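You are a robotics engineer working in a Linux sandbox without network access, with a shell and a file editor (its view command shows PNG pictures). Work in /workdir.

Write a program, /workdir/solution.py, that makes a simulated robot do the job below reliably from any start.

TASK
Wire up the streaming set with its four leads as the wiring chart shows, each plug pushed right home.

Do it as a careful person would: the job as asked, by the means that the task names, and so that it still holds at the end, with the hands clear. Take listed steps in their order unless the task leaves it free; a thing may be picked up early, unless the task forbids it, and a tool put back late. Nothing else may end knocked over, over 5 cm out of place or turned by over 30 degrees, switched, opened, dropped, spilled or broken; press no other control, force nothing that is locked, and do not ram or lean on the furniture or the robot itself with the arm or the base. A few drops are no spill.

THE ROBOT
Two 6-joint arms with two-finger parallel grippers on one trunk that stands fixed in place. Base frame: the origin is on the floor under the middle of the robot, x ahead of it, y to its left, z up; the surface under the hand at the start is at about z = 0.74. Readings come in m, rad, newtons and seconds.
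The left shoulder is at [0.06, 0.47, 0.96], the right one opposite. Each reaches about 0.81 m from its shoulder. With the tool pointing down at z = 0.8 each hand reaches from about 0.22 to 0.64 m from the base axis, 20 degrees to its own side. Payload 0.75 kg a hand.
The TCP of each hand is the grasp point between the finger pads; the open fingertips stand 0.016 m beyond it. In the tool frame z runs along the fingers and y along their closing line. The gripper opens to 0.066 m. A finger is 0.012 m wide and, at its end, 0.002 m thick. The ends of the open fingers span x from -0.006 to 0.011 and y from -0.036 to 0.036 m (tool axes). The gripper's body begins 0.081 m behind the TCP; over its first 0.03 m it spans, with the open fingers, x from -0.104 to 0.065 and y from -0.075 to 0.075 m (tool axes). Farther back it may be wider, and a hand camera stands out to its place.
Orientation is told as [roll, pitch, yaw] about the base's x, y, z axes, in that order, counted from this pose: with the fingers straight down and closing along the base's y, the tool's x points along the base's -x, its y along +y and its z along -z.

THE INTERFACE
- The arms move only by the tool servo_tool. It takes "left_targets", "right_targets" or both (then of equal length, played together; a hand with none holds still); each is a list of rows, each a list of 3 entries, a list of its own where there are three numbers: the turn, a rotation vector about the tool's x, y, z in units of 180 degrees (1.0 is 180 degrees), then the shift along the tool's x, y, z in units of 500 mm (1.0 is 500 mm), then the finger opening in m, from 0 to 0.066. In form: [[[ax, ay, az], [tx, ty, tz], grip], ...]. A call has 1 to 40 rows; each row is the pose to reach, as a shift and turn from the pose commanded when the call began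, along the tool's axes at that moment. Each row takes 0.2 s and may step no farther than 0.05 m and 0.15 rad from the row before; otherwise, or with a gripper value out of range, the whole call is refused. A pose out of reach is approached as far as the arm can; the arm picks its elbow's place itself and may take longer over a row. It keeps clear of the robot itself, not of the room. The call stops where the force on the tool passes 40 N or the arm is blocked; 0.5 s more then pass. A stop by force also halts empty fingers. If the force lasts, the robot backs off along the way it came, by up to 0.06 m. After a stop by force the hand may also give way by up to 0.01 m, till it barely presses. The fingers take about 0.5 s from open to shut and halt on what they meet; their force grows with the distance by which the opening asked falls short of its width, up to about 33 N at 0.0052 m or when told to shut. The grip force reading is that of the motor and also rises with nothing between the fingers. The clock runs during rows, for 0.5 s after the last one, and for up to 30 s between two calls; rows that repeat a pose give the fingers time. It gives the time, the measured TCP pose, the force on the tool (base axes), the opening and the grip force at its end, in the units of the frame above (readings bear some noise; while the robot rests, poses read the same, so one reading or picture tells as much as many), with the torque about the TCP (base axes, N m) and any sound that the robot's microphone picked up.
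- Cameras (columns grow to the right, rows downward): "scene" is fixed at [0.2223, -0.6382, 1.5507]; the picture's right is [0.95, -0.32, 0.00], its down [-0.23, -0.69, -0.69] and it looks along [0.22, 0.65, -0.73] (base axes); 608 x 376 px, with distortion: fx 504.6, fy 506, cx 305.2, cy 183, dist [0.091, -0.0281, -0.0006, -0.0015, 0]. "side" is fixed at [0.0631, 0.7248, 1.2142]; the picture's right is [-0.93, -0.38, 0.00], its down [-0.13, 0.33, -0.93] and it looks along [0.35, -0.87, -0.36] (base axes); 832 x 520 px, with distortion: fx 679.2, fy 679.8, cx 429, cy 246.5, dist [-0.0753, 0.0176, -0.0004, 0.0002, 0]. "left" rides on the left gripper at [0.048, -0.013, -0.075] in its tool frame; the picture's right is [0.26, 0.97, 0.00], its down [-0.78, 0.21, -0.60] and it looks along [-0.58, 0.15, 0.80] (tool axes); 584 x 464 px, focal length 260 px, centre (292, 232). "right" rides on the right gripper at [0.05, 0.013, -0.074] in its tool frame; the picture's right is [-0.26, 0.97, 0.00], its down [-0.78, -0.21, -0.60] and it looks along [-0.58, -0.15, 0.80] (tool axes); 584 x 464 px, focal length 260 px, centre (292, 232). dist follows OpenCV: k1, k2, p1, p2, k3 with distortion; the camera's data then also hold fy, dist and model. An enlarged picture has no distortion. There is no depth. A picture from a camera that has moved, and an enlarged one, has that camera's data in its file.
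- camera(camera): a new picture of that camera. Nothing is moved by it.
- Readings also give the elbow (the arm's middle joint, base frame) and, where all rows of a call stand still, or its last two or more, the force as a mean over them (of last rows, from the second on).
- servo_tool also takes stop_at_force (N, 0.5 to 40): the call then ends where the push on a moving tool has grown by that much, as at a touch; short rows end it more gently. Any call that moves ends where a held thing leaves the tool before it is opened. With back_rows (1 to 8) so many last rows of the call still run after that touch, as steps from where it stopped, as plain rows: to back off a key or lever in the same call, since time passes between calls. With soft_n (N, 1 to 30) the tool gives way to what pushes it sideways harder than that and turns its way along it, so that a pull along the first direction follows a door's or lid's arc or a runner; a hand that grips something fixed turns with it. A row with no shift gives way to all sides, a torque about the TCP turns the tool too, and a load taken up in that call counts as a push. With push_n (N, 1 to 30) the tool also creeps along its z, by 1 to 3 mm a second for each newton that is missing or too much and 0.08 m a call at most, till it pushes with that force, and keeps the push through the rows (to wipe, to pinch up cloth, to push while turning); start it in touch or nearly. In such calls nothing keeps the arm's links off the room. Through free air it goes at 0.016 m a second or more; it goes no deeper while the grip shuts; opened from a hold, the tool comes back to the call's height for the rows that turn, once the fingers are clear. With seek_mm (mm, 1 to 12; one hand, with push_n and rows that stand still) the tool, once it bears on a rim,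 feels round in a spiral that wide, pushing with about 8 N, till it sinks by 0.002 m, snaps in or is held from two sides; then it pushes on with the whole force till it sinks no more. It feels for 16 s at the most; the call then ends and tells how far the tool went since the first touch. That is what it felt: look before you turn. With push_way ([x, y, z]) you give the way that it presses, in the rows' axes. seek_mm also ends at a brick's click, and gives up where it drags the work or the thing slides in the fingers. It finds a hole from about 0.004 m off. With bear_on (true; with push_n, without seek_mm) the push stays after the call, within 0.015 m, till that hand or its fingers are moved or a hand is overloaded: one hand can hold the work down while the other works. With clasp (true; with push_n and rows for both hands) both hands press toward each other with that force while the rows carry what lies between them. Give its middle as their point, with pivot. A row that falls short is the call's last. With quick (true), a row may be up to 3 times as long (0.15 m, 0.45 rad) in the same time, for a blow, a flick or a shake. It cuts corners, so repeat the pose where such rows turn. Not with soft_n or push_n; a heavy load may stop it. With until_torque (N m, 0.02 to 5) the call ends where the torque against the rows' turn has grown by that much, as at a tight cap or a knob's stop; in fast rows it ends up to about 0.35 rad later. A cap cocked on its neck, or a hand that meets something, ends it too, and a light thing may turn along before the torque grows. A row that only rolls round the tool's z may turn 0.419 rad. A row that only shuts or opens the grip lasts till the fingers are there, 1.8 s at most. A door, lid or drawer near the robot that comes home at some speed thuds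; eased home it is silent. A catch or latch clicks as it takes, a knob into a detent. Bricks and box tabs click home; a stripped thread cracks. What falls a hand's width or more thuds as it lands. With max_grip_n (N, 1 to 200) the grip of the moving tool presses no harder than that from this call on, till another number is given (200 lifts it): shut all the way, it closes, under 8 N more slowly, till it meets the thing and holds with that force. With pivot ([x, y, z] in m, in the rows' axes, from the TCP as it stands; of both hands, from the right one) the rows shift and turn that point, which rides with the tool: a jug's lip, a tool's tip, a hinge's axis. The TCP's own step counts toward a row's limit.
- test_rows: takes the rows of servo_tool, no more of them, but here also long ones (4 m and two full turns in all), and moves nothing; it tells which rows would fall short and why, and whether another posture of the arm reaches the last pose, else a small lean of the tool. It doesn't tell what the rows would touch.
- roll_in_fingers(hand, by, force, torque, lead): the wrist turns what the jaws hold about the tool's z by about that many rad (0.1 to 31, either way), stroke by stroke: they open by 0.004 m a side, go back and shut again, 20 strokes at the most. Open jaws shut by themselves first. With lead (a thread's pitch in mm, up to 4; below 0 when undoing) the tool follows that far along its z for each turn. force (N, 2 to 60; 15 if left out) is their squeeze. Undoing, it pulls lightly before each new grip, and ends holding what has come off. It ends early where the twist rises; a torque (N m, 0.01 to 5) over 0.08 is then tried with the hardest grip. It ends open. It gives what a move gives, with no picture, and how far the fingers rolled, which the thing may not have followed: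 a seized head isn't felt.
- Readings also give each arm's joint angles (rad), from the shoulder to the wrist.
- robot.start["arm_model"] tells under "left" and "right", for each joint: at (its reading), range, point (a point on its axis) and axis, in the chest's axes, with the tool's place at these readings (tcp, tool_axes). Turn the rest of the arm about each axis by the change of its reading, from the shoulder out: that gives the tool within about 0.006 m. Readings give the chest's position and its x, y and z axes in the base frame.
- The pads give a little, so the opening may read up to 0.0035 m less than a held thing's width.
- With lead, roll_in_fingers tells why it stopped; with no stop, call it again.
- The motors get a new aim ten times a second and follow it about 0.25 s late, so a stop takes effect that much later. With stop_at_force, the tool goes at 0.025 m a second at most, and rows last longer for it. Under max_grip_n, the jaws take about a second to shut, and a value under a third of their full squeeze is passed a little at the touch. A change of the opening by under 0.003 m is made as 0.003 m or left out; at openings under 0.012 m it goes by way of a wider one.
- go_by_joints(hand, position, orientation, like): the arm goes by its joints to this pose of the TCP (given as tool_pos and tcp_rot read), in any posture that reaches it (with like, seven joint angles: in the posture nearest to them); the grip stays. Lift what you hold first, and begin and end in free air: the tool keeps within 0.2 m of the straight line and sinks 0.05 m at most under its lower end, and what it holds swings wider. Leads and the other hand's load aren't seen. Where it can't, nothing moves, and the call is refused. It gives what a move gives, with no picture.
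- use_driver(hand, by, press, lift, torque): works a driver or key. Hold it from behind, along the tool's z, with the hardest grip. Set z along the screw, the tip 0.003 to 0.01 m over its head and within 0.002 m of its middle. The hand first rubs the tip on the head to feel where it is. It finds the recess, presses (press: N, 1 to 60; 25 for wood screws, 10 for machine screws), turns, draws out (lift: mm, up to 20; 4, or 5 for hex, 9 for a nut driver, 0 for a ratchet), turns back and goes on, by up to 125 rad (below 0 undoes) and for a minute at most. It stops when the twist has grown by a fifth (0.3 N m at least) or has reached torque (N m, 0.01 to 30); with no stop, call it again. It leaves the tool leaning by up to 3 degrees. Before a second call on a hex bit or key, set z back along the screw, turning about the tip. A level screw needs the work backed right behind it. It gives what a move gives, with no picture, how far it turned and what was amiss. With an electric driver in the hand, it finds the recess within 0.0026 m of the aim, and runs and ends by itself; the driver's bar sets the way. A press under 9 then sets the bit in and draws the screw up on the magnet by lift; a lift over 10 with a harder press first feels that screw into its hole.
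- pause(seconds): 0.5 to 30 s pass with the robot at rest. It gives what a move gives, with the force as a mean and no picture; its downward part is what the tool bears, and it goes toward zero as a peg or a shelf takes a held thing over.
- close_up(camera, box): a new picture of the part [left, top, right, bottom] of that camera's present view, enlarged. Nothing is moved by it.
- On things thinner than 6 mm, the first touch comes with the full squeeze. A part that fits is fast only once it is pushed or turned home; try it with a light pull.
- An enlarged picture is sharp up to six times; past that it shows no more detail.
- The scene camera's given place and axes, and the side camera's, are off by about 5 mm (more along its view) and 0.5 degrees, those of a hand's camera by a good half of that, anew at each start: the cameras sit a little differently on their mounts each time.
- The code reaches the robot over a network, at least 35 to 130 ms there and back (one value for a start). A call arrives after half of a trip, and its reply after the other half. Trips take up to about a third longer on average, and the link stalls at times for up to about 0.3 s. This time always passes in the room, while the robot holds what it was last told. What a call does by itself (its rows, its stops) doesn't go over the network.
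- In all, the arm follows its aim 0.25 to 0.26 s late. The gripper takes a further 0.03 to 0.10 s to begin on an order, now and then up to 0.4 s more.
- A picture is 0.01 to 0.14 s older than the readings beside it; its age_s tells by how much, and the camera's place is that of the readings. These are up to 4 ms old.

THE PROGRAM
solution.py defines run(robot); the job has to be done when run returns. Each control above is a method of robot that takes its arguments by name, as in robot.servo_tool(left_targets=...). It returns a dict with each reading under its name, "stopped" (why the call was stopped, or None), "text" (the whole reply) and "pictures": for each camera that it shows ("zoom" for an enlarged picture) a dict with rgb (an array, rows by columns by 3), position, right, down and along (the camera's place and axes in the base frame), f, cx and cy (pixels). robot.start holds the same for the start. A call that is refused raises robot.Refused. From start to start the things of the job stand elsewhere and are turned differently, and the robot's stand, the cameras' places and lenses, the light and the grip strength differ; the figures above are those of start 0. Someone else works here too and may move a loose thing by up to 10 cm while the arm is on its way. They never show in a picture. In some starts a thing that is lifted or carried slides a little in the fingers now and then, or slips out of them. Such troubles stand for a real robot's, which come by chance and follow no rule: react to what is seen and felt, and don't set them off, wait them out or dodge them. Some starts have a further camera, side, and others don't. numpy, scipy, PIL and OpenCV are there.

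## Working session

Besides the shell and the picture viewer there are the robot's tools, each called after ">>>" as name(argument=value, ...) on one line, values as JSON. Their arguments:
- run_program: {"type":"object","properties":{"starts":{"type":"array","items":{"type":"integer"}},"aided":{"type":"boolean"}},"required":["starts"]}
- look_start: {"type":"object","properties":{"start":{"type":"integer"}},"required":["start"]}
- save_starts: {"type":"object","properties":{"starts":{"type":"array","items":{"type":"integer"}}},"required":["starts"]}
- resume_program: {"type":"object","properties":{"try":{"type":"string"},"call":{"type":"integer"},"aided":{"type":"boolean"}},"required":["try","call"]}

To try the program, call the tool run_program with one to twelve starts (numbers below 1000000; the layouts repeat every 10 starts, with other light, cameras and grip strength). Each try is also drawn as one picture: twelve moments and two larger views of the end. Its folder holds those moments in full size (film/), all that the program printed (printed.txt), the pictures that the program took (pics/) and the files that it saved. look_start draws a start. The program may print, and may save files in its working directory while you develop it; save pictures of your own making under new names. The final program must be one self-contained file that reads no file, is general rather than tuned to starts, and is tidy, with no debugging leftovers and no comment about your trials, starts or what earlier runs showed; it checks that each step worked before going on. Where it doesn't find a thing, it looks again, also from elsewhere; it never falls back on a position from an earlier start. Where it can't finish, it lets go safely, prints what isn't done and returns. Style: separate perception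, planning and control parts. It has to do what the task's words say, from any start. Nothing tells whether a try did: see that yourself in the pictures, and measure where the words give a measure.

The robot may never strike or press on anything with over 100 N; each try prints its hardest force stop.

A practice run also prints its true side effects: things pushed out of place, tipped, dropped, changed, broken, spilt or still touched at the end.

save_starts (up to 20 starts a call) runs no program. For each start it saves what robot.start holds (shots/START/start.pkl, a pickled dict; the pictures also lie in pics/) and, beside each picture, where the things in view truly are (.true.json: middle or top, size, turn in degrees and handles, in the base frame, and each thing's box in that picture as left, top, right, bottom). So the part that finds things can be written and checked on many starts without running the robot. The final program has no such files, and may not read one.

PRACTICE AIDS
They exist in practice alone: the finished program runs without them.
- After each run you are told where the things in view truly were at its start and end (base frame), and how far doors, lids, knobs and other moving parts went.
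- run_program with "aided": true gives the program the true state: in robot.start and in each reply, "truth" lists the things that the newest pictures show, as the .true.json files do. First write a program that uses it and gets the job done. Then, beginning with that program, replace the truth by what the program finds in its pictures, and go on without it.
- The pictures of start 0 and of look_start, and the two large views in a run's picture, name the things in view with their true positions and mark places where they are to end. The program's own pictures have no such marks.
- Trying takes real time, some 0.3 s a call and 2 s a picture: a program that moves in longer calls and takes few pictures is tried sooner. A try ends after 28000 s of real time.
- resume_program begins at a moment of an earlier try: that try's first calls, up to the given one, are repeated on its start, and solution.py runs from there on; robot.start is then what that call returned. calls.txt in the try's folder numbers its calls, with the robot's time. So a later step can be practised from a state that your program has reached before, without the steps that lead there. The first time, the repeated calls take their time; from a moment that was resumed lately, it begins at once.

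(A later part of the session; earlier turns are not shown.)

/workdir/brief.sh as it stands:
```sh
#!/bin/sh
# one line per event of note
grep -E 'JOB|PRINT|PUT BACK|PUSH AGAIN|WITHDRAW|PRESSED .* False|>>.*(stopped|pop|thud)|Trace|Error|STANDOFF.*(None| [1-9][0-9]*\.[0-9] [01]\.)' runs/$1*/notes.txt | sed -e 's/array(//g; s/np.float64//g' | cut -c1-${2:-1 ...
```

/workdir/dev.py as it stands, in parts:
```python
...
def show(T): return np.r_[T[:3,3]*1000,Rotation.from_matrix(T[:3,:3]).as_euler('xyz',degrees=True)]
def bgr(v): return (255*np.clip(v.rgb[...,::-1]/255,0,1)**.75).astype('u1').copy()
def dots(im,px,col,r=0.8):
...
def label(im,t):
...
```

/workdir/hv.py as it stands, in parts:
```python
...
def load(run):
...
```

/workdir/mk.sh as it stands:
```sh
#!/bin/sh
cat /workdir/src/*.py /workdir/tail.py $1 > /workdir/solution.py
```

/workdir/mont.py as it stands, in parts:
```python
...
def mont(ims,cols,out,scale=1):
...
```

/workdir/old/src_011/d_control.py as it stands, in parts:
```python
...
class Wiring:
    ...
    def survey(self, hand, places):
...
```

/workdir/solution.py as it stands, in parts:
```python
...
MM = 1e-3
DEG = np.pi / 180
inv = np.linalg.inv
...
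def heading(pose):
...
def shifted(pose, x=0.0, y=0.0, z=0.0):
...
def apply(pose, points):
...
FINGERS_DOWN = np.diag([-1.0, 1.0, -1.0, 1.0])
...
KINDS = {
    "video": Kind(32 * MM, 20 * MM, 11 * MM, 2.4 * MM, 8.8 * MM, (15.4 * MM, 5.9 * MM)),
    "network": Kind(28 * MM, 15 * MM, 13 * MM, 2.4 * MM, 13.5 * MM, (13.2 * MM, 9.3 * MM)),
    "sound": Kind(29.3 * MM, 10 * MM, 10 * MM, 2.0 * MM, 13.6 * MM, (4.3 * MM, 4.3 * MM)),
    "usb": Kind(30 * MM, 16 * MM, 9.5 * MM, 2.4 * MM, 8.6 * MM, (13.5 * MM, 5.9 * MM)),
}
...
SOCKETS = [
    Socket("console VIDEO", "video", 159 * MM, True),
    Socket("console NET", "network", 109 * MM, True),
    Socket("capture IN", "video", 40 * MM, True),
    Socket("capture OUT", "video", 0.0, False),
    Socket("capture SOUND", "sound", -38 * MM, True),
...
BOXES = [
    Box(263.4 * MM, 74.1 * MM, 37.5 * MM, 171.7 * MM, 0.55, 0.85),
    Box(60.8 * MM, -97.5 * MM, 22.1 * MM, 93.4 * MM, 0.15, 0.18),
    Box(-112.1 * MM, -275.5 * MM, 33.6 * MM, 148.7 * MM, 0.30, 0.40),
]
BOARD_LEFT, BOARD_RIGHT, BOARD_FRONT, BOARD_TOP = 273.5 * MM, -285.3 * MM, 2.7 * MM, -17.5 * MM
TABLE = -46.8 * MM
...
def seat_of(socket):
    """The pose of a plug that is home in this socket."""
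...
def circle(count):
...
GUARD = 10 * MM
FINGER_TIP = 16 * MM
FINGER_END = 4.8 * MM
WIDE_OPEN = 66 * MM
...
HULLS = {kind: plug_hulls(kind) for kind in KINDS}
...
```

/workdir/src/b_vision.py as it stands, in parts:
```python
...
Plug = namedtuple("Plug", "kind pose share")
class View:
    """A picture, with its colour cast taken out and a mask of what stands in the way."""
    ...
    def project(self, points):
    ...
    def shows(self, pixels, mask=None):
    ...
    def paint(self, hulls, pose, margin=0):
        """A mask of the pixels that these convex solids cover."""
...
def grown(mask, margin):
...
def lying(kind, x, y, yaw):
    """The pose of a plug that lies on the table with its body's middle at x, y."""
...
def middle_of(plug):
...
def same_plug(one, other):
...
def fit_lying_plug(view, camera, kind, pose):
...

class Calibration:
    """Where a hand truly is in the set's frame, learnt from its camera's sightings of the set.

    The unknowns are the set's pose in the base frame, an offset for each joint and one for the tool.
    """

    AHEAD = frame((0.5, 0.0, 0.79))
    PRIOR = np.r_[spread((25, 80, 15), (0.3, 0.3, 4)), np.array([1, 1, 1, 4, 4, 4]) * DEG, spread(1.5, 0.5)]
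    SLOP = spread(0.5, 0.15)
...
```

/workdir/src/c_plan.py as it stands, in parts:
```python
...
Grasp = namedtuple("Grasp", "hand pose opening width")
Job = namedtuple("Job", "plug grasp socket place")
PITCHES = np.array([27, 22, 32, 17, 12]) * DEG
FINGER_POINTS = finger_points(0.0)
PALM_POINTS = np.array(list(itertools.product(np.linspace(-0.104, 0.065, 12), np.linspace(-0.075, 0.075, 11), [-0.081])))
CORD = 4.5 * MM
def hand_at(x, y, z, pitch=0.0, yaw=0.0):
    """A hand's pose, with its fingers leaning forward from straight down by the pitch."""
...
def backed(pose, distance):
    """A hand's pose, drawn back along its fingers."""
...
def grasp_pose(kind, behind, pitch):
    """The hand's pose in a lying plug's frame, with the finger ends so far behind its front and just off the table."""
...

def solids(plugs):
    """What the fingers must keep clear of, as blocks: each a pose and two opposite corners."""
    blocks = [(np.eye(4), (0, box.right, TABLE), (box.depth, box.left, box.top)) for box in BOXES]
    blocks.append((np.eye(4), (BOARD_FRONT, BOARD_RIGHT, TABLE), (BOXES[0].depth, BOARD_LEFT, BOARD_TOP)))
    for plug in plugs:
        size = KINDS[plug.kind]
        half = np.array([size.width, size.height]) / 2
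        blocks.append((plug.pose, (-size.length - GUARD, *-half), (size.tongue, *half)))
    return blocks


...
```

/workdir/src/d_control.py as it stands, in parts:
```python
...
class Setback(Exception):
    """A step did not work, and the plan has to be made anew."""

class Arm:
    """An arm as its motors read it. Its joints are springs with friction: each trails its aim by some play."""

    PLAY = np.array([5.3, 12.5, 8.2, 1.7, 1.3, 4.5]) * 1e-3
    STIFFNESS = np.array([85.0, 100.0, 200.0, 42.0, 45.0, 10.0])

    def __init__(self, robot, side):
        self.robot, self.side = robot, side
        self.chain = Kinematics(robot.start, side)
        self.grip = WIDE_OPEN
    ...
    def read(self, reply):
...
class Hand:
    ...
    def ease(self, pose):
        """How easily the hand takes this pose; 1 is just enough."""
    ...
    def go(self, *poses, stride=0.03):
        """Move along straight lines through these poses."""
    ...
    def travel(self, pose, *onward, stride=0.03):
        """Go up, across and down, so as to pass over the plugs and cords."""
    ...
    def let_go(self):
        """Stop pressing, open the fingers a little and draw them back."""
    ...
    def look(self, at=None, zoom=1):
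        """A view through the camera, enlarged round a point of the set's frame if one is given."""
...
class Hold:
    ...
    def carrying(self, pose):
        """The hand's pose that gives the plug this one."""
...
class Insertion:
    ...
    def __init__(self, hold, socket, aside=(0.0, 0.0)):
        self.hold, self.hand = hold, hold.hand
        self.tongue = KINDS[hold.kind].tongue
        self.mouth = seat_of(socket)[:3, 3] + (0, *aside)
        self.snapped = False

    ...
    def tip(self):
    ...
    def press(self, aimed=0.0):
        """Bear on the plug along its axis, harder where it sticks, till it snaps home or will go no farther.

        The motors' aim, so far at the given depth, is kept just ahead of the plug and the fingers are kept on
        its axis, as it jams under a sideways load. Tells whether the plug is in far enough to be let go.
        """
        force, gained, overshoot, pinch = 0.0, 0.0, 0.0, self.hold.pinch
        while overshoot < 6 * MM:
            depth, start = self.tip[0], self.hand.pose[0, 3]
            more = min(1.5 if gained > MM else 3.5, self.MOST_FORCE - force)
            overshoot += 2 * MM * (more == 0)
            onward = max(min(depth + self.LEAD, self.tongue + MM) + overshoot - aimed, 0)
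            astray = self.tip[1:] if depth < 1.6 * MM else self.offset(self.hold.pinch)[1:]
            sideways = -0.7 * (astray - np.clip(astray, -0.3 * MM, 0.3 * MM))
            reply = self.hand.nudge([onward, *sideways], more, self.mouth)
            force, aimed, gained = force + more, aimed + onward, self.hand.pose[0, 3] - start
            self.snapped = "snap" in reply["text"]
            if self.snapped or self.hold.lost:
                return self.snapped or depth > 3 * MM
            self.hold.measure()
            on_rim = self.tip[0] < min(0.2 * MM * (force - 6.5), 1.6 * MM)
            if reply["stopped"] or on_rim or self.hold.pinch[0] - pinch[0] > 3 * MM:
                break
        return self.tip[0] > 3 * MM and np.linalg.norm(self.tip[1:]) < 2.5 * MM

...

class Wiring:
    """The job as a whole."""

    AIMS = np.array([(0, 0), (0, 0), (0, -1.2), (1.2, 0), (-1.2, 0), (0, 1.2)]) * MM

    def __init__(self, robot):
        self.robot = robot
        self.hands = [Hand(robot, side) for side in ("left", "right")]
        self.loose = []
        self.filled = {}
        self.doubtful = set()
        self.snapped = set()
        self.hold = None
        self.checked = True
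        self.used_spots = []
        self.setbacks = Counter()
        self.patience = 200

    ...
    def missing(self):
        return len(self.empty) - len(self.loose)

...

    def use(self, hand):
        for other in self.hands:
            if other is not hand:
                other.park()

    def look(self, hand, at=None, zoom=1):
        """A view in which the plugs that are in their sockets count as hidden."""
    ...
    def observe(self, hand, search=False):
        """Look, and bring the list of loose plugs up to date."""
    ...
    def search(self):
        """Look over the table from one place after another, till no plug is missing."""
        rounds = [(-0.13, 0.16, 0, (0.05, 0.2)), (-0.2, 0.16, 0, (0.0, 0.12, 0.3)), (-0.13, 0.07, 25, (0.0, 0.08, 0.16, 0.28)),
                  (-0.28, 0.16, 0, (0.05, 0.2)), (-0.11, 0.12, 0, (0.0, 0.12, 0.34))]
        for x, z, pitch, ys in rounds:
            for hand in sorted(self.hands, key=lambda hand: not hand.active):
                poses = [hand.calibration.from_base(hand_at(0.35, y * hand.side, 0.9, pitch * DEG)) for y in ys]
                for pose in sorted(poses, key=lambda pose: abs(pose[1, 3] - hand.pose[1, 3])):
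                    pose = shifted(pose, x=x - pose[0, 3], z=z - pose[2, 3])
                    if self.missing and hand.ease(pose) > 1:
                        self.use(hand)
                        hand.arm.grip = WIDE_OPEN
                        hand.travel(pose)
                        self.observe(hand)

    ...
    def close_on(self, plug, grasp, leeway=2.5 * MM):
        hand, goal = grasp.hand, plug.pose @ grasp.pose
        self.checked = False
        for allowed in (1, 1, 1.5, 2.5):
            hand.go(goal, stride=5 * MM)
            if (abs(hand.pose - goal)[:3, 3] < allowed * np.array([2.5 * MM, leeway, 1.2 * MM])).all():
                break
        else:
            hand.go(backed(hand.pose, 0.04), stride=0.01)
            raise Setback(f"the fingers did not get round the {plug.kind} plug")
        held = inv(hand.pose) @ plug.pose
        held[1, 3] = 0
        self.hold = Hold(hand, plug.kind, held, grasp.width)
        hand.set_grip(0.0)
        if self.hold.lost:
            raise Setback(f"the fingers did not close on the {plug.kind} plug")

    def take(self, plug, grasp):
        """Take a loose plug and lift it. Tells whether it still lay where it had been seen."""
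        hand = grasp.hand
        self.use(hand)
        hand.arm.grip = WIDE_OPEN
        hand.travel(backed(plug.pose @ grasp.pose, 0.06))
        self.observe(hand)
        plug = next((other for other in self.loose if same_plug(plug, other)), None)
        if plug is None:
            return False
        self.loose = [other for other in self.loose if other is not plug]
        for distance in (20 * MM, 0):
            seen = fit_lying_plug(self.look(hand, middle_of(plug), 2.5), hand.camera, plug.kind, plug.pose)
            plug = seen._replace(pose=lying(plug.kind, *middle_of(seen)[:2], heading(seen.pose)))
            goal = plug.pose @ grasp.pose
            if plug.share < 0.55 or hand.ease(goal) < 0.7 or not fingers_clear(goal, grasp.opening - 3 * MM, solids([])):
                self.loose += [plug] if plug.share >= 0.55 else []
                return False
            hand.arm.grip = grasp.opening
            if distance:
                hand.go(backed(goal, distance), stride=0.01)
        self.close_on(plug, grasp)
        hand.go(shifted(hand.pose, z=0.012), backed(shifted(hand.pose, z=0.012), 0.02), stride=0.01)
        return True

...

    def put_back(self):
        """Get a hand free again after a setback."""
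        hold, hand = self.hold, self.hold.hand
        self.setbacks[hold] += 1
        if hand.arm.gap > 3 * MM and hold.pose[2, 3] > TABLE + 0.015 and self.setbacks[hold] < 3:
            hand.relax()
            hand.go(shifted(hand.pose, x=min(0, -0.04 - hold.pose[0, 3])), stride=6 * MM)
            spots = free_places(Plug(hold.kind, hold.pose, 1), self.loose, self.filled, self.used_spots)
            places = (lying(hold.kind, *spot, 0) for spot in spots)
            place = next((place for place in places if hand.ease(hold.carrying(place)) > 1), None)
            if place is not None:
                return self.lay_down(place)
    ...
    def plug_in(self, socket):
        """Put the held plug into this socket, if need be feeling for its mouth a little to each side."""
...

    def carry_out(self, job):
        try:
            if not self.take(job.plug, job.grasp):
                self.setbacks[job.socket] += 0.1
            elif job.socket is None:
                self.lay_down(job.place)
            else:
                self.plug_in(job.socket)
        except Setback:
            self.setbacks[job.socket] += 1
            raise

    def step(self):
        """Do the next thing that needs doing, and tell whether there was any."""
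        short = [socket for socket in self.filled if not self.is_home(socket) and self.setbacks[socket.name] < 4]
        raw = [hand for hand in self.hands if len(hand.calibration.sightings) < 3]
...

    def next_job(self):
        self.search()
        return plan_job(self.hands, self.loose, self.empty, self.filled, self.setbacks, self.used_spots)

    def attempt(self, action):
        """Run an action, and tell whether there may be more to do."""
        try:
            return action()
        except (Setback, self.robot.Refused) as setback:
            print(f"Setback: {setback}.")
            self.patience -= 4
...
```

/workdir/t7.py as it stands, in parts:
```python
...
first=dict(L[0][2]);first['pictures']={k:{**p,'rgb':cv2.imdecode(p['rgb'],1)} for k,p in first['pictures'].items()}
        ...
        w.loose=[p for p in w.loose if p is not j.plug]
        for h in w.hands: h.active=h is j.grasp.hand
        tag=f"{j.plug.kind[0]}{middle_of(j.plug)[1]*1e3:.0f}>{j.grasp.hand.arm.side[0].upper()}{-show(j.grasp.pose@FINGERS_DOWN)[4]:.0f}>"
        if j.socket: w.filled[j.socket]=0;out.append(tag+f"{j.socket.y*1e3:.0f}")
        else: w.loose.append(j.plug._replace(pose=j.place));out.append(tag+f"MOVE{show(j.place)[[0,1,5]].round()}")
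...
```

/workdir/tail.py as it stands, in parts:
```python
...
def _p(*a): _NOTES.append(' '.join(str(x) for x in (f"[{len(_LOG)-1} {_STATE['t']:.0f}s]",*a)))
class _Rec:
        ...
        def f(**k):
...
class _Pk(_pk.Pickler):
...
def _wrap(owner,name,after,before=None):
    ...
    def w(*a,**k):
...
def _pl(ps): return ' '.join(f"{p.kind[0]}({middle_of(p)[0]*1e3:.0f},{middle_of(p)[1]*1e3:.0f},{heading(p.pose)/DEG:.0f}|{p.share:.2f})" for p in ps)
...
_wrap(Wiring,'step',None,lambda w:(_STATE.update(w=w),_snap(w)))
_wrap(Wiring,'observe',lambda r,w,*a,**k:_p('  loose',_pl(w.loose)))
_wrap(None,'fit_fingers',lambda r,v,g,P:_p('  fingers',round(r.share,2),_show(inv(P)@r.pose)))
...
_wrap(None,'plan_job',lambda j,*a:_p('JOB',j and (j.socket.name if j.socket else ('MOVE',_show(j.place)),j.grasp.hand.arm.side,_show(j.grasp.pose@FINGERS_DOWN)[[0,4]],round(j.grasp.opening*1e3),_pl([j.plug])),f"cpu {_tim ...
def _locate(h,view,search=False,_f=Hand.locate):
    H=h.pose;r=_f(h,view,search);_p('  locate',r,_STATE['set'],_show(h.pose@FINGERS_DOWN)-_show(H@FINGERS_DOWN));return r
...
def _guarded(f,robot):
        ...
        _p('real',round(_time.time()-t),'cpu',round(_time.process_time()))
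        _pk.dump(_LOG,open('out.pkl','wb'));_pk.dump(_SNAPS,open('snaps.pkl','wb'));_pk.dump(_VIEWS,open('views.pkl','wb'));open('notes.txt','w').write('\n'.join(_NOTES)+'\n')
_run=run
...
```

```bash
cd /workdir; python - <<'E'
p='src/b_vision.py';s=open(p).read()
new='''CORD_GRID = np.mgrid[-0.11:0.11:2.5 * MM, -0.13:0.13:2.5 * MM, TABLE + 2 * MM:8 * MM:2 * MM].reshape(3, -1).T
NO_CORDS = np.zeros((0, 3))


def find_cords(sights, plug):
    """Points of the other cords and plugs round a loose plug, from two views and the set's pose in each.

    Such a point bears a lead's colour in the first view, and also in the second if that shows it.
    """
    end = -KINDS[plug.kind].length - GUARD
    tail = [(x, y * width, z * 3 * MM) for x, width in ((end, 3 * MM), (end - 0.06, 0.02)) for y, z in circle(8)]
    points = CORD_GRID + middle_of(plug) * (1, 1, 0)
    points = points[points[:, 0] < 0]
    for number, (view, camera) in enumerate(sights):
        own = view.paint([*HULLS[plug.kind], np.array(tail)], camera @ plug.pose, 6)
        other = view.foreign[plug.kind] | grown(view.coloured & ~own, 2)
        pixels = view.project(apply(camera, points))
        points = points[view.shows(pixels, ~other) | (number > 0) & ~view.shows(pixels)]
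    return points


class Calibration:'''
s=s.replace("class Calibration:",new);open(p,'w').write(s)

p='src/c_plan.py';s=open(p).read()
a=s.index("def solids(plugs):");
s=s[:a]+'''class Obstacles:
    """What the fingers must keep clear of: the set and some plugs as blocks, and points of cords."""

    def __init__(self, plugs=(), cords=NO_CORDS):
        self.cords = cords
        self.blocks = [(np.eye(4), (0, box.right, TABLE), (box.depth, box.left, box.top)) for box in BOXES]
        self.blocks.append((np.eye(4), (BOARD_FRONT, BOARD_RIGHT, TABLE), (BOXES[0].depth, BOARD_LEFT, BOARD_TOP)))
        for plug in plugs:
            size = KINDS[plug.kind]
            half = np.array([size.width, size.height]) / 2
            self.blocks.append((inv(plug.pose), (-size.length - GUARD, *-half), (size.tongue, *half)))

    def admit(self, pose, opening):
        """Whether fingers with this opening can come in along their length to this pose, catching no cord."""
        x, y, z = apply(inv(pose), self.cords).T
        if ((abs(x) < FINGER_END + MM) & (abs(y) < opening / 2 + 2 * MM) & (z < FINGER_TIP + 3 * MM)).sum() > 3:
            return False
        points = np.r_[FINGER_POINTS + np.sign(FINGER_POINTS) * [0, opening / 2, 0], PALM_POINTS]
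        points = np.vstack([apply(backed(pose, distance), points) for distance in (0, 0.02, 0.04)])
        for inward, low, high in self.blocks:
            local = apply(inward, points)
            if ((local > np.array(low) - MM) & (local < np.array(high) + MM)).all(axis=1).any():
                return False
        return True


class Bench:
    """What is known of the job: the loose plugs, the cords round them, and how far each socket's plug is in."""

    def __init__(self):
        self.loose = []
        self.surveys = []
        self.stand_offs = {}
        self.snapped = set()
        self.used_spots = []
        self.setbacks = Counter()

    @property
    def empty(self):
        return [socket for socket in SOCKETS if socket.wired and socket not in self.stand_offs]

    @property
    def missing(self):
        return len(self.empty) - len(self.loose)

    def is_home(self, socket):
        return self.stand_offs.get(socket, np.inf) < (0.6 * MM if socket in self.snapped else 0.1 * MM)

    def others(self, plug):
        return [other for other in self.loose if not same_plug(plug, other)]

    def cords_round(self, plug):
        return next((cords for surveyed, cords in reversed(self.surveys) if same_plug(plug, surveyed)), NO_CORDS)

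    def obstacles_round(self, plug):
        fixed = [Plug(socket.kind, seat_of(socket), 1) for socket in self.stand_offs]
        return Obstacles(fixed + self.others(plug), self.cords_round(plug))


def fit_to_push(hand, socket, held):
    """Whether a plug that sits like this in the fingers can be pushed home in this socket."""
    size, pose = KINDS[socket.kind], seat_of(socket) @ inv(held)
    x, _, z = apply(inv(held), [0, 0, FINGER_TIP])
    firm = x > 4 * MM - size.length and z < 0.8 * MM
    return firm and Obstacles().admit(pose, size.width) and hand.ease(pose) > 1


def possible_grasps(hands, plug, obstacles, holds, pitches):
    """The ways to take a plug, best first. A hold is a distance behind its front with the width there."""
    for (behind, width), room, pitch in itertools.product(holds, (14 * MM, 8 * MM), pitches):
        pose = grasp_pose(plug.kind, behind, pitch)
        able = [hand for hand in hands if hand.ease(plug.pose @ pose) > 1]
        if able and obstacles.admit(plug.pose @ pose, width + room):
            yield from (Grasp(hand, pose, width + room, width) for hand in able)


def grasp_for(hands, plug, socket, obstacles):
    """A grasp by which a hand can both take this plug and push it into this socket, or None."""
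    size = KINDS[plug.kind]
    hands = sorted(hands, key=lambda hand: -hand.ease(seat_of(socket) @ grasp_pose(plug.kind, 0, PITCHES[0])))
    for grasp in possible_grasps(hands, plug, obstacles, [(size.length / 2, size.width)], PITCHES):
        if grasp.hand.ease(seat_of(socket) @ grasp.pose) > 1.25:
            return grasp
    return None


def overlook(hand, plug):
    """A pose from which this hand's camera looks steeply down on a plug, or None."""
    x, y, _ = middle_of(plug)
    poses = (hand_at(x + ahead, y, 0.065, pitch * DEG, turn * heading(plug.pose))
             for ahead, pitch, turn in itertools.product((0.02, 0, -0.02), (5, 15), (0.5, 0)))
    return next((pose for pose in poses if hand.ease(pose) > 1), None)


def way_out(plug, grasp, cords):
    """How far a plug has to be drawn back along the table before it can rise past these cords."""
    size = KINDS[plug.kind]
    pinch, front = apply(grasp.pose, [0, 0, FINGER_TIP])[0], size.tongue + 5 * MM
    x, y, z = apply(inv(plug.pose), cords).T
    over = np.sort(x[(pinch < x) & (x < front) & (abs(y) < size.width / 2 + 3 * MM) & (z > size.height / 4)])
    return front + 5 * MM - over[3] if len(over) > 3 else 0.0


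def nearness(distance, close, far):
    return float(np.clip((far - abs(distance)) / (far - close), 0, 1))


def free_places(plug, bench):
    """Spots in front of the set where a plug could be laid down, best first. Spots used before come last."""
    def distance(points, spot):
        return np.linalg.norm((np.reshape(points, (-1, 2)) - spot) * (0.5, 1), axis=1).min(initial=1)

    def cost(spot):
        crowd = 3 * nearness(distance(others, spot), 0.02, 0.04) + 2 * nearness(distance(cords, spot), 0.01, 0.025)
        shade = sum(nearness(spot[1] - socket.y, 0.015, 0.04) for socket in bench.stand_offs)
        stale = sum(nearness(np.linalg.norm(old - spot), 0.01, 0.04) for old in bench.used_spots)
        return crowd + shade + stale + np.linalg.norm(middle_of(plug)[:2] - spot) / 0.08

    others, cords = [middle_of(other)[:2] for other in bench.others(plug)], bench.cords_round(plug)[:, :2]
    return sorted(itertools.product((-0.075, -0.1, -0.125, -0.15), np.arange(-0.3, 0.3, 0.015)), key=cost)[:90]


def plan_move(hands, plug, socket, bench):
    """A job that lays an awkward plug where it can be taken for its socket, even if its cord turns it back."""
    size, obstacles = KINDS[plug.kind], bench.obstacles_round(plug)
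    holds = [(size.length / 2, size.width), (size.length - 5 * MM, size.width)]
    holds += [(size.length + GUARD + along * MM, CORD) for along in (6, 16, 26)]
    grasps = list(itertools.islice(possible_grasps(hands, plug, obstacles, holds, [*PITCHES, 40 * DEG, 0]), 12))
    spots = free_places(plug, bench) if grasps else []
    natural = np.clip(heading(plug.pose), -50 * DEG, 50 * DEG)
    for turns, spot in itertools.product(([0, natural - 0.3, natural + 0.3], [0, natural], [0]), spots):
        laid = [plug._replace(pose=lying(plug.kind, *spot, turn)) for turn in turns]
        if all(grasp_for(hands, there, socket, obstacles) for there in laid):
            for turn, grasp in itertools.product((natural / 2, 0, natural, 0.5, -0.5), grasps):
                place = lying(plug.kind, *spot, turn)
                if grasp.hand.ease(place @ grasp.pose) > 1 and obstacles.admit(place @ grasp.pose, grasp.opening):
                    return Job(plug, grasp, None, place)
    return None


def plan_job(hands, bench):
    """The first job of the order in which plugged-in leads lie least in the way of the loose plugs."""
    loose = bench.loose
    pairs = [(i, socket) for i, plug in enumerate(loose) for socket in bench.empty if socket.kind == plug.kind]
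    grasps = {(i, socket): grasp_for(hands, loose[i], socket, Obstacles()) for i, socket in pairs}
    ys = [middle_of(plug)[1] for plug in loose]

    @functools.lru_cache(None)
    def cost(pair, done):
        """What this job and the best order of the others cost, once some are done."""
        (i, socket), taken, used = pair, {i for i, _ in done}, {socket for _, socket in done}
        rest = [(j, other) for j, other in pairs if j not in taken | {i} and other not in used | {socket}]
        own = 2.0 * (grasps[pair] is None) + abs(ys[i] - socket.y) / 0.25
        own += sum(nearness(ys[i] - other.y, 0.015, 0.045) for other in used | set(bench.stand_offs))
        own += sum(0.25 for j in {j for j, _ in rest} if (ys[j] - ys[i]) * (ys[j] - socket.y) < 0)
        own += sum(0.4 for j, other in rest if other.kind == socket.kind and (ys[j] - ys[i]) * (other.y - socket.y) < 0)
        return own + min((cost(other, done | {pair}) for other in rest), default=0)

    def first_cost(pair):
        idle = grasps[pair] is None or not grasps[pair].hand.active
        return cost(pair, frozenset()) + 0.6 * bench.setbacks[pair[1]] + 0.1 * idle

    for i, socket in sorted(pairs, key=first_cost):
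        grasp = grasp_for(hands, loose[i], socket, bench.obstacles_round(loose[i]))
        job = Job(loose[i], grasp, socket, None) if grasp else plan_move(hands, loose[i], socket, bench)
        if job:
            return job
    return None
'''
open(p,'w').write(s)

p='src/d_control.py';s=open(p).read()
a=s.index("        self.loose = []\n        self.filled = {}");b=s.index("    def use(self, hand):")
s=s[:a]+'''        self.bench = Bench()
        self.doubtful = set()
        self.hold = None
        self.checked = True
        self.wary = True
        self.patience = 200

'''+s[b:]
a=s.index("    def take(self, plug, grasp):");b=s.index("    def put_back(self):")
s=s[:a]+'''    def survey(self, plug, grasp):
        """Look at a loose plug from above and along the fingers. Gives it as it lies now, with the cords round it."""
        hand, sights = grasp.hand, []
        hand.arm.grip = WIDE_OPEN
        for steeply in (True, False):
            pose = overlook(hand, plug) if steeply else None
            hand.travel(backed(plug.pose @ grasp.pose, 0.06) if pose is None else pose)
            sights.append((self.observe(hand), hand.camera))
            plug = next((other for other in self.bench.loose if same_plug(plug, other)), None)
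            if plug is None or hand.ease(plug.pose @ grasp.pose) < 0.7:
                raise Surprise
        plug = self.look_closely(hand, plug)
        self.bench.surveys.append((plug, find_cords(sights, plug)))
        return plug

    def look_closely(self, hand, plug):
        seen = fit_lying_plug(self.look(hand, middle_of(plug), 2.5), hand.camera, plug.kind, plug.pose)
        self.bench.loose = self.bench.others(plug)
        if seen.share < 0.55:
            raise Surprise
        self.bench.loose.append(seen._replace(pose=lying(plug.kind, *middle_of(seen)[:2], heading(seen.pose))))
        return self.bench.loose[-1]

    def take(self, plug, grasp):
        """Take a loose plug, draw it out from under any cord and lift it."""
        hand = grasp.hand
        self.use(hand)
        plug = self.survey(plug, grasp)
        cords = self.bench.cords_round(plug)
        if not Obstacles(cords=cords if self.wary else NO_CORDS).admit(plug.pose @ grasp.pose, grasp.opening - 3 * MM):
            raise Surprise
        hand.arm.grip = grasp.opening
        hand.go(backed(plug.pose @ grasp.pose, 0.02), stride=0.01)
        plug = self.look_closely(hand, plug)
        self.bench.loose = self.bench.others(plug)
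        self.close_on(plug, grasp)
        back = -way_out(plug, grasp, cords) * plug.pose[:3, 0]
        raised = shifted(hand.pose, *back + (0, 0, 0.012))
        hand.go(shifted(hand.pose, z=4 * MM), shifted(raised, z=-8 * MM), raised, backed(raised, 0.02), stride=0.01)

    def lay_down(self, place):
        hold, hand = self.hold, self.hold.hand
        pose = hold.carrying(place)
        lowest = apply(pose, FINGER_POINTS)[:, 2].min()
        pose = shifted(pose, z=max(TABLE + MM - lowest, 0.5 * MM))
        hand.travel(backed(pose, 0.03), stride=0.02)
        hand.go(pose, stride=6 * MM)
        self.hold = None
        hand.let_go()
        self.bench.used_spots.append(middle_of(Plug(hold.kind, place, 1))[:2])
        hand.arm.grip = WIDE_OPEN
        hand.travel(backed(pose, 0.07))
        self.observe(hand)

'''+s[b:]
a=s.index("    def carry_out(self, job):");b=s.index("    def step(self):")
s=s[:a]+'''    def carry_out(self, job):
        try:
            self.take(job.plug, job.grasp)
            if job.socket is None:
                self.lay_down(job.place)
            else:
                self.plug_in(job.socket)
        except Surprise:
            self.bench.setbacks[job.socket] += 0.1
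        except Setback:
            self.bench.setbacks[job.socket] += 1
            raise

'''+s[b:]
a=s.index("    def next_job(self):");b=s.index("    def attempt(self, action):")
s=s[:a]+'''    def next_job(self):
        """The next job. If cords bar every way to the plugs, the fingers have to push past them."""
        self.search()
        job = plan_job(self.hands, self.bench)
        self.wary = job is not None
        if not self.wary:
            self.bench.surveys.clear()
        return job or plan_job(self.hands, self.bench)

'''+s[b:]
s=s.replace('''class Arm:
''','''class Surprise(Exception):
    """A plug does not lie as the plan took it to."""


class Arm:
''',1)
import re
for a,b in (("self.filled","self.bench.stand_offs"),("self.empty","self.bench.empty"),("self.missing","self.bench.missing"),("self.is_home","self.bench.is_home"),("self.setbacks","self.bench.setbacks"),("self.loose","self.bench.loose")): s=s.replace(a,b)
i=s.index("class Wiring:");s=s[:i]+s[i:].replace("self.snapped","self.bench.snapped")
s=s.replace("free_places(Plug(hold.kind, hold.pose, 1), self.bench.loose, self.bench.stand_offs, self.used_spots)","free_places(Plug(hold.kind, hold.pose, 1), self.bench)")
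s=s.replace("solids([])","Obstacles()")
s=s.replace('''                self.bench.loose.append(plug)

    def search''','''                self.bench.loose.append(plug)
        return view

    def search''')
s=s.replace('''        self.checked = False
        for allowed''','''        self.checked = False
        self.bench.surveys.clear()
        for allowed''')
s=s.replace('''        if self.hold.lost:
            raise Setback(f"the fingers did not close on the {plug.kind} plug")''','''        if self.hold.lost or hand.arm.gap > grasp.width + 0.3 * MM:
            raise Setback(f"the fingers did not close on the {plug.kind} plug alone")''')
s=s.replace('''            if reply["stopped"] or on_rim or self.hold.pinch[0] - pinch[0] > 3 * MM:
                break''','''            slid = self.hold.pinch[0] - pinch[0] > 3 * MM
            bottomed = force == self.MOST_FORCE and self.tip[0] > self.tongue + 0.5 * MM
            if reply["stopped"] or on_rim or slid or bottomed:
                break''')
open(p,'w').write(s)
t=open('tail.py').read()
t=t.replace("_pl(w.loose)","_pl(w.bench.loose)")
t=t.replace("def _locate(","""def _cords(c,sights,plug):
    _STATE.setdefault('cords',[]).append((len(_LOG)-1,plug.kind,plug.pose,c,[cam for v,cam in sights]));_p('  cords',len(c))
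_wrap(None,'find_cords',_cords)
_wrap(None,'way_out',lambda r,*a:r and _p(' WAYOUT',round(r*1e3)))
def _locate(""",1)
t=t.replace("open('notes.txt','w')","_pk.dump(_STATE.get('cords'),open('cords.pkl','wb'));open('notes.txt','w')")
open('tail.py','w').write(t)
t=open('t7.py').read()
t=t.replace("w.loose","w.bench.loose").replace("w.empty","w.bench.empty").replace("w.filled[","w.bench.stand_offs[").replace("plan_job(w.hands,w.bench.loose,w.bench.empty,w.filled,w.setbacks,w.used_spots)","plan_job(w.hands,w.bench)")
t=t.replace("        for h in w.hands: h.active","        o=overlook(j.grasp.hand,j.plug);out.append('NOVIEW' if o is None else f'[{(o[0,3]-middle_of(j.plug)[0])*1e3:.0f},{-show(o@FINGERS_DOWN)[4]:.0f}]')\n        for h in w.hands: h.active")
open('t7.py','w').write(t)
E
sed -i "s/|WITHDRAW/|WITHDRAW|WAYOUT/" brief.sh; ./mk.sh; python t7.py; python -m pyflakes solution.py 2>&1 | head
```

```text
0 [20,5] n52>L27>109 [20,5] v131>L27>40 [20,5] v187>L27>159 [20,5] s-49>R27>-38 [20,5] u-204>R27>-176 [20,5] s-90>R27>-214 [20,5] u-156>R27>-76 [20,5] n-3>R27>-136 0.5s
1 [20,5] s-72>R17>-38 [20,5] u-214>R12>-76 [20,5] s-117>R17>-214 [20,5] u-266>R17>-176 [20,5] n39>R27>-136 [20,5] v145>R27>40 [20,5] n95>R27>109 [20,5] v199>L27>159 0.5s
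2 [20,5] n85>L27>109 [20,5] s-52>R27>-38 [20,5] u-167>R27>-76 [20,5] u-223>R27>-176 [20,5] s-108>R27>-214 [20,5] n31>L27>MOVE[-111.   -2.   -8.] [20,5] n0>R27>-136 [20,5] v222>L27>40 [20,5] v278>L32>159 1.1s
3 [20,5] v163>L27>159 [20,5] n54>L27>109 [20,5] s-52>R27>-38 [20,5] u-224>R27>-176 [20,5] s-108>R27>-214 [20,5] u-275>R27>-76 [20,5] n0>R27>-136 [20,5] v107>L27>40 0.5s
4 [20,5] n39>L27>109 [20,5] v191>L27>40 [20,5] v244>L17>159 [20,5] s-54>R27>-38 [20,5] u-201>R27>-176 [20,5] s-96>R27>-214 [20,5] u-147>R27>-76 [20,5] n-17>R27>-136 0.6s
5 [20,5] n100>L27>109 [20,5] s-95>R27>-38 [20,5] u-229>R17>-76 [20,5] s-145>R22>-214 [20,15] n45>R27>-136 [20,5] u-283>R17>-176 [20,5] v194>L27>40 [20,5] v248>L27>159 0.5s
6 [20,5] s-51>R27>-38 [20,5] u-172>R27>-76 [20,5] u-218>R27>-176 [20,5] s-107>R27>-214 [20,5] n3>R27>-136 [20,5] n59>L27>109 [20,5] v185>L27>40 [20,5] v240>L27>159 0.5s
7 [20,5] s-60>R27>-38 [20,5] u-212>R17>-176 [20,5] s-113>R27>-214 [20,5] n23>R27>-136 [20,5] u-266>R17>-76 [20,5] n70>L27>109 [20,5] v171>L27>40 [20,5] v227>L27>159 0.5s
8 [20,5] n118>L27>109 [20,5] s-43>R27>-38 [20,5] u-176>R27>-76 [20,5] u-230>R27>-176 [20,5] s-76>R27>-214 [0,15] n63>R27>-136 [20,5] v159>L27>40 [20,5] v215>L27>159 0.5s
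9 [20,5] s-38>R27>-38 [20,5] u-231>R27>-176 [20,5] s-94>R27>-214 [20,5] u-281>R27>-76 [20,5] n25>R27>-136 [20,5] n68>L27>109 [20,5] v130>L27>40 [20,5] v181>L27>159 0.5s
python3.13: No module named pyflakes
```

```bash
cd /workdir; cat > stress.py <<'E'
# dev only: a random order of work, so that plugs get under cords
def _stress(f):
    def g(hands,bench):
        if 'bias' not in _STATE:
            r=np.random.default_rng(int(abs(hands[0].arm.chain.zero.sum())*1e4));_STATE['bias']=Counter({s:r.uniform(0,8) for s in SOCKETS})
        keep=bench.setbacks;bench.setbacks=keep+_STATE['bias']
        try: return f(hands,bench)
        finally: bench.setbacks=keep
    return g
plan_job=_stress(plan_job)
E
./mk.sh stress.py; cat > cv.py <<'E'
from dev import *
# cv.py RUN call... : the two survey views with the cord points and the map of them
d=glob.glob(f'runs/{sys.argv[1]}*')[0];L=pickle.load(open(d+'/out.pkl','rb'));C=pickle.load(open(d+'/cords.pkl','rb'));ims=[]
for call,kind,pose,c,cams in C:
    if call not in map(int,sys.argv[2:]): continue
    idx=[i for i in range(call,0,-1) if L[i][0]=='camera'][:2][::-1]
    for i,cam in zip(idx,cams):
        p=list(L[i][2]['pictures'].values())[0];v=View({**p,'rgb':cv2.imdecode(p['rgb'],1)});im=bgr(v)
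        if len(c): dots(im,v.project(apply(cam,c[::3])),(255,0,255),.4)
        ims.append(label(im,f'{i}'))
    m=np.full((464,464,3),255,'u1');o=middle_of(Plug(kind,pose,1));f=lambda P:np.c_[232-(P[:,1]-o[1])*2400,232-(P[:,0]-o[0])*2400]
    for P,u in sorted(zip(c.tolist(),f(c).tolist()),key=lambda a:a[0][2]): cv2.circle(m,(int(u[0]),int(u[1])),3,(int(255*(0.008-P[2])/.055),0,int(255*(P[2]+.047)/.055)),-1)
    for h in HULLS[kind]: cv2.polylines(m,[cv2.convexHull(f(apply(pose,h)).astype('i4'))],True,(0,160,0),2)
    ims.append(m)
mont(ims,3,'v/a.png',.7)
E
```

```text
(no output)
```

>>> run_program(starts=[112,110,113,114,118,119])

```text
start 112: the program ran to its end; ended at 376 s after 374 calls; force stops 0; side effects: none; picture: runs/021_start112/film.png
truly, at the start (base frame, m): video lead middle [0.314, 0.286, 0.743]; video plug middle [0.436, 0.305, 0.745], turned -94.0 degrees; video plug middle [0.432, 0.25, 0.745], turned -94.0 degrees; network lead middle [0.294, 0.12, 0.743]; network plug middle [0.419, 0.113, 0.746], turned -106.0 degrees; network plug middle [0.404, 0.059, 0.746], turned -106.0 degrees; sound lead middle [0.269, -0.06, 0.743]; sound plug middle [0.39, -0.024, 0.745], turned -87.0 degrees; sound plug middle [0.394, -0.08, 0.745], turned -87.0 degrees; usb lead middle [0.269, -0.182, 0.743]; usb plug middle [0.385, -0.14, 0.745], turned -83.0 degrees; usb plug middle [0.392, -0.195, 0.745], turned -83.0 degrees; worn stick module middle [0.405, -0.34, 0.757], turned -90.0 degrees; game cartridge middle [0.325, 0.415, 0.748], turned -6.0 degrees; portable drive middle [0.455, 0.415, 0.748], turned 5.0 degrees; new stick module middle [0.439, -0.47, 0.775], turned -89.0 degrees
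truly, at the end (base frame, m): video lead middle [0.363, 0.125, 0.765]; video plug middle [0.478, 0.185, 0.787], turned -90.0 degrees; video plug middle [0.478, 0.066, 0.787], turned -90.0 degrees; network lead middle [0.379, 0.012, 0.766]; network plug middle [0.482, 0.135, 0.787], turned -90.0 degrees; network plug middle [0.482, -0.11, 0.787], turned -89.0 degrees; sound lead middle [0.369, -0.1, 0.766]; sound plug middle [0.483, -0.012, 0.787], turned -90.0 degrees; sound plug middle [0.483, -0.188, 0.787], turned -90.0 degrees; usb lead middle [0.331, -0.14, 0.754]; usb plug middle [0.479, -0.15, 0.787], turned -90.0 degrees; usb plug middle [0.392, -0.195, 0.745], turned -84.0 degrees; worn stick module middle [0.405, -0.34, 0.757], turned -90.0 degrees; game cartridge middle [0.325, 0.415, 0.748], turned -6.0 degrees; new stick module middle [0.439, -0.47, 0.775], turned -89.0 degrees; gamepad faceplate middle [0.445, -0.49, 0.776], turned -90.0 degrees
truly, parts that move: brown postal box right front ear turns from 90 (shut) to 0 (open) degrees: -0 at the start, -0 to -0 on the way, -0 at the end; brown postal box right side turns from 90 (shut) to 0 (open) degrees: 0 at the start, 0 to 0 on the way, 0 at the end; brown postal box right back ear turns from 90 (shut) to 0 (open) degrees: 0 at the start, 0 to 0 on the way, 0 at the end; brown postal box right lid wing turns from 90 (shut) to 0 (open) degrees: 0 at the start, 0 to 0 on the way, 0 at the end
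Not plugged home: capture USB.

start 110: the program ran to its end; ended at 434 s after 472 calls; force stops 0; side effects: none; picture: runs/021_start110/film.png
truly, at the start (base frame, m): video lead middle [0.271, 0.126, 0.743]; video plug middle [0.389, 0.165, 0.745], turned -85.0 degrees; video plug middle [0.394, 0.109, 0.745], turned -85.0 degrees; network lead middle [0.326, 0.031, 0.743]; network plug middle [0.452, 0.03, 0.746], turned -104.0 degrees; network plug middle [0.438, -0.025, 0.746], turned -104.0 degrees; sound lead middle [0.303, -0.119, 0.745]; sound plug middle [0.408, -0.071, 0.745], turned -84.0 degrees; sound plug middle [0.436, -0.112, 0.745], turned -79.0 degrees; usb lead middle [0.299, -0.157, 0.743]; usb plug middle [0.424, -0.178, 0.745], turned -108.0 degrees; usb plug middle [0.396, -0.226, 0.745], turned -110.0 degrees; game cartridge middle [0.325, 0.365, 0.748], turned -6.0 degrees; portable drive middle [0.455, 0.365, 0.748], turned 5.0 degrees; worn stick module middle [0.405, -0.39, 0.757], turned -90.0 degrees
truly, at the end (base frame, m): video lead middle [0.365, 0.067, 0.767]; video plug middle [0.478, 0.135, 0.787], turned -89.0 degrees; video plug middle [0.478, 0.016, 0.787], turned -90.0 degrees; network lead middle [0.379, -0.036, 0.767]; network plug middle [0.482, 0.085, 0.787], turned -90.0 degrees; network plug middle [0.482, -0.16, 0.788], turned -90.0 degrees; sound lead middle [0.369, -0.15, 0.767]; sound plug middle [0.483, -0.062, 0.787], turned -90.0 degrees; sound plug middle [0.483, -0.238, 0.787], turned -90.0 degrees; usb lead middle [0.363, -0.157, 0.764]; usb plug middle [0.479, -0.1, 0.787], turned -89.0 degrees; usb plug middle [0.479, -0.2, 0.787], turned -90.0 degrees; game cartridge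 middle [0.325, 0.365, 0.748], turned -6.0 degrees; worn stick module middle [0.405, -0.39, 0.757], turned -90.0 degrees; portable drive middle [0.455, 0.365, 0.748], turned 5.0 degrees; brown postal box right front ear middle [0.288, 0.469, 0.741], turned to -0.0 degrees (shut 90.0, open 0.0)
truly, parts that move: brown postal box right front ear turns from 90 (shut) to 0 (open) degrees: -0 at the start, -0 to -0 on the way, -0 at the end; brown postal box right side turns from 90 (shut) to 0 (open) degrees: 0 at the start, 0 to 0 on the way, 0 at the end
All eight plugs are home.

start 113: the program ran to its end; ended at 390 s after 420 calls; force stops 0; side effects: none; picture: runs/021_start113/film.png
truly, at the start (base frame, m): video lead middle [0.285, 0.107, 0.743]; video plug middle [0.403, 0.141, 0.745], turned -87.0 degrees; video plug middle [0.406, 0.085, 0.745], turned -87.0 degrees; network lead middle [0.287, 0.008, 0.743]; network plug middle [0.408, 0.032, 0.746], turned -87.0 degrees; network plug middle [0.411, -0.022, 0.746], turned -96.0 degrees; sound lead middle [0.29, -0.088, 0.743]; sound plug middle [0.413, -0.074, 0.745], turned -94.0 degrees; sound plug middle [0.411, -0.13, 0.745], turned -98.0 degrees; usb lead middle [0.317, -0.221, 0.743]; usb plug middle [0.438, -0.246, 0.745], turned -115.0 degrees; usb plug middle [0.415, -0.297, 0.745], turned -115.0 degrees; game cartridge middle [0.325, 0.365, 0.748], turned -6.0 degrees; portable drive middle [0.455, 0.365, 0.748], turned 5.0 degrees
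truly, at the end (base frame, m): video lead middle [0.362, 0.078, 0.766]; video plug middle [0.478, 0.135, 0.788], turned -91.0 degrees; video plug middle [0.478, 0.016, 0.787], turned -90.0 degrees; network lead middle [0.38, -0.037, 0.765]; network plug middle [0.482, 0.085, 0.787], turned -90.0 degrees; network plug middle [0.482, -0.16, 0.787], turned -90.0 degrees; sound lead middle [0.369, -0.152, 0.765]; sound plug middle [0.483, -0.062, 0.787], turned -90.0 degrees; sound plug middle [0.483, -0.238, 0.787], turned -90.0 degrees; usb lead middle [0.371, -0.152, 0.768]; usb plug middle [0.479, -0.2, 0.787], turned -90.0 degrees; usb plug middle [0.479, -0.1, 0.787], turned -90.0 degrees; game cartridge middle [0.325, 0.365, 0.748], turned -6.0 degrees; worn stick module middle [0.405, -0.39, 0.757], turned -90.0 degrees; portable drive middle [0.455, 0.365, 0.748], turned 5.0 degrees; new stick module middle [0.439, -0.52, 0.775], turned -89.0 degrees
truly, parts that move: brown postal box right front ear turns from 90 (shut) to 0 (open) degrees: -0 at the start, -0 to -0 on the way, -0 at the end; brown postal box right side turns from 90 (shut) to 0 (open) degrees: 0 at the start, 0 to 0 on the way, 0 at the end
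All eight plugs are home.

start 114: the program ran to its end; ended at 456 s after 494 calls; force stops 0; side effects: none; picture: runs/021_start114/film.png
truly, at the start (base frame, m): video lead middle [0.281, 0.234, 0.743]; video plug middle [0.404, 0.222, 0.745], turned -109.0 degrees; video plug middle [0.386, 0.169, 0.745], turned -109.0 degrees; network lead middle [0.281, -0.017, 0.743]; network plug middle [0.402, 0.017, 0.746], turned -87.0 degrees; network plug middle [0.405, -0.039, 0.746], turned -87.0 degrees; sound lead middle [0.308, -0.094, 0.743]; sound plug middle [0.443, -0.076, 0.745], turned -92.0 degrees; sound plug middle [0.417, -0.118, 0.745], turned -82.0 degrees; usb lead middle [0.296, -0.154, 0.743]; usb plug middle [0.408, -0.169, 0.745], turned -115.0 degrees; usb plug middle [0.407, -0.223, 0.745], turned -111.0 degrees; worn stick module middle [0.405, -0.39, 0.757], turned -90.0 degrees; game cartridge middle [0.325, 0.365, 0.748], turned -6.0 degrees; portable drive middle [0.455, 0.365, 0.748], turned 5.0 degrees
truly, at the end (base frame, m): video lead middle [0.363, 0.075, 0.765]; video plug middle [0.479, 0.135, 0.787], turned -90.0 degrees; video plug middle [0.478, 0.016, 0.787], turned -90.0 degrees; network lead middle [0.383, -0.039, 0.767]; network plug middle [0.482, 0.085, 0.787], turned -90.0 degrees; network plug middle [0.482, -0.16, 0.787], turned -90.0 degrees; sound lead middle [0.369, -0.147, 0.764]; sound plug middle [0.483, -0.062, 0.787], turned -90.0 degrees; sound plug middle [0.483, -0.238, 0.787], turned -90.0 degrees; usb lead middle [0.363, -0.155, 0.766]; usb plug middle [0.479, -0.1, 0.788], turned -90.0 degrees; usb plug middle [0.479, -0.2, 0.787], turned -90.0 degrees; game cartridge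 middle [0.325, 0.365, 0.748], turned -6.0 degrees; worn stick module middle [0.405, -0.39, 0.757], turned -90.0 degrees; portable drive middle [0.455, 0.365, 0.748], turned 5.0 degrees; brown postal box right front ear middle [0.288, 0.469, 0.741], turned to -0.0 degrees (shut 90.0, open 0.0)
truly, parts that move: brown postal box right front ear turns from 90 (shut) to 0 (open) degrees: -0 at the start, -0 to -0 on the way, -0 at the end; brown postal box right side turns from 90 (shut) to 0 (open) degrees: 0 at the start, 0 to 0 on the way, 0 at the end; brown postal box right back ear turns from 90 (shut) to 0 (open) degrees: 0 at the start, 0 to 0 on the way, 0 at the end
All eight plugs are home.

start 118: the program ran to its end; ended at 376 s after 384 calls; force stops 0; side effects: none; picture: runs/021_start118/film.png
truly, at the start (base frame, m): video lead middle [0.303, 0.165, 0.743]; video plug middle [0.424, 0.193, 0.745], turned -90.0 degrees; video plug middle [0.424, 0.137, 0.745], turned -90.0 degrees; network lead middle [0.301, 0.045, 0.743]; network plug middle [0.415, 0.096, 0.746], turned -78.0 degrees; network plug middle [0.427, 0.041, 0.746], turned -79.0 degrees; sound lead middle [0.276, -0.034, 0.745]; sound plug middle [0.401, -0.065, 0.745], turned 82.0 degrees; sound plug middle [0.364, -0.098, 0.746], turned 44.0 degrees; usb lead middle [0.296, -0.202, 0.743]; usb plug middle [0.42, -0.198, 0.745], turned -101.0 degrees; usb plug middle [0.409, -0.252, 0.745], turned -101.0 degrees; worn stick module middle [0.405, -0.39, 0.757], turned -90.0 degrees; new stick module middle [0.439, -0.52, 0.775], turned -89.0 degrees; gamepad faceplate middle [0.445, -0.54, 0.776], turned -90.0 degrees; modular gamepad shell middle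 [0.428, -0.54, 0.761], turned -90.0 degrees
truly, at the end (base frame, m): video lead middle [0.362, 0.074, 0.765]; video plug middle [0.478, 0.135, 0.787], turned -91.0 degrees; video plug middle [0.479, 0.016, 0.787], turned -90.0 degrees; network lead middle [0.379, -0.037, 0.767]; network plug middle [0.482, 0.085, 0.787], turned -90.0 degrees; network plug middle [0.482, -0.16, 0.787], turned -90.0 degrees; sound lead middle [0.386, -0.149, 0.767]; sound plug middle [0.483, -0.062, 0.787], turned 91.0 degrees; sound plug middle [0.483, -0.238, 0.787], turned 90.0 degrees; usb lead middle [0.363, -0.152, 0.765]; usb plug middle [0.479, -0.1, 0.787], turned -90.0 degrees; usb plug middle [0.479, -0.2, 0.788], turned -90.0 degrees; game cartridge middle [0.325, 0.365, 0.748], turned -6.0 degrees; worn stick module middle [0.405, -0.39, 0.757], turned -90.0 degrees; portable drive middle [0.455, 0.365, 0.748], turned 5.0 degrees; brown postal box right front ear middle [0.288, 0.469, 0.741], turned to -0.0 degrees (shut 90.0, open 0.0)
truly, parts that move: brown postal box right front ear turns from 90 (shut) to 0 (open) degrees: -0 at the start, -0 to -0 on the way, -0 at the end; brown postal box right side turns from 90 (shut) to 0 (open) degrees: 0 at the start, 0 to 0 on the way, 0 at the end; brown postal box right back ear turns from 90 (shut) to 0 (open) degrees: 0 at the start, 0 to 0 on the way, 0 at the end
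All eight plugs are home.

start 119: the program ran to its end; ended at 755 s after 770 calls; force stops 0; side effects: none; picture: runs/021_start119/film.png
truly, at the start (base frame, m): video lead middle [0.32, 0.106, 0.744]; video plug middle [0.441, 0.159, 0.745], turned -75.0 degrees; video plug middle [0.432, 0.108, 0.745], turned -70.0 degrees; network lead middle [0.3, 0.04, 0.744]; network plug middle [0.42, 0.046, 0.746], turned -101.0 degrees; network plug middle [0.421, 0.003, 0.746], turned -96.0 degrees; sound lead middle [0.291, -0.067, 0.743]; sound plug middle [0.417, -0.06, 0.745], turned -100.0 degrees; sound plug middle [0.408, -0.116, 0.745], turned -100.0 degrees; usb lead middle [0.311, -0.223, 0.743]; usb plug middle [0.431, -0.253, 0.745], turned -117.0 degrees; usb plug middle [0.405, -0.303, 0.745], turned -117.0 degrees; worn stick module middle [0.405, -0.39, 0.757], turned -90.0 degrees; left lock ring middle [0.439, -0.52, 0.774], turned -90.0 degrees; new stick module middle [0.439, -0.52, 0.775], turned -89.0 degrees; gamepad faceplate middle [0.445, -0.54, 0.776], turned -90.0 degrees
truly, at the end (base frame, m): video lead middle [0.392, 0.06, 0.762]; video plug middle [0.478, 0.016, 0.787], turned -90.0 degrees; video plug middle [0.478, 0.135, 0.788], turned -90.0 degrees; network lead middle [0.379, -0.036, 0.765]; network plug middle [0.483, 0.085, 0.787], turned -90.0 degrees; network plug middle [0.482, -0.16, 0.787], turned -91.0 degrees; sound lead middle [0.369, -0.149, 0.767]; sound plug middle [0.483, -0.062, 0.787], turned -90.0 degrees; sound plug middle [0.483, -0.238, 0.787], turned -90.0 degrees; usb lead middle [0.371, -0.152, 0.767]; usb plug middle [0.48, -0.2, 0.787], turned -90.0 degrees; usb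 plug middle [0.479, -0.1, 0.788], turned -90.0 degrees; game cartridge middle [0.325, 0.365, 0.748], turned -6.0 degrees; worn stick module middle [0.405, -0.39, 0.757], turned -90.0 degrees; portable drive middle [0.455, 0.365, 0.748], turned 5.0 degrees; brown postal box right front ear middle [0.288, 0.469, 0.741], turned to -0.0 degrees (shut 90.0, open 0.0)
truly, parts that move: brown postal box right front ear turns from 90 (shut) to 0 (open) degrees: -0 at the start, -0 to -0 on the way, -0 at the end; brown postal box right side turns from 90 (shut) to 0 (open) degrees: 0 at the start, 0 to 0 on the way, 0 at the end; brown postal box right back ear turns from 90 (shut) to 0 (open) degrees: 0 at the start, 0 to 0 on the way, 0 at the end
Setback: the fingers did not close on the video plug alone.
Setback: a pose is out of the left hand's reach.
Setback: a pose is out of the left hand's reach.
Setback: a pose is out of the left hand's reach.
Setback: a pose is out of the left hand's reach.
Setback: a pose is out of the left hand's reach.
Setback: a pose is out of the left hand's reach.
Setback: a pose is out of the left hand's reach.
All eight plugs are home.
```

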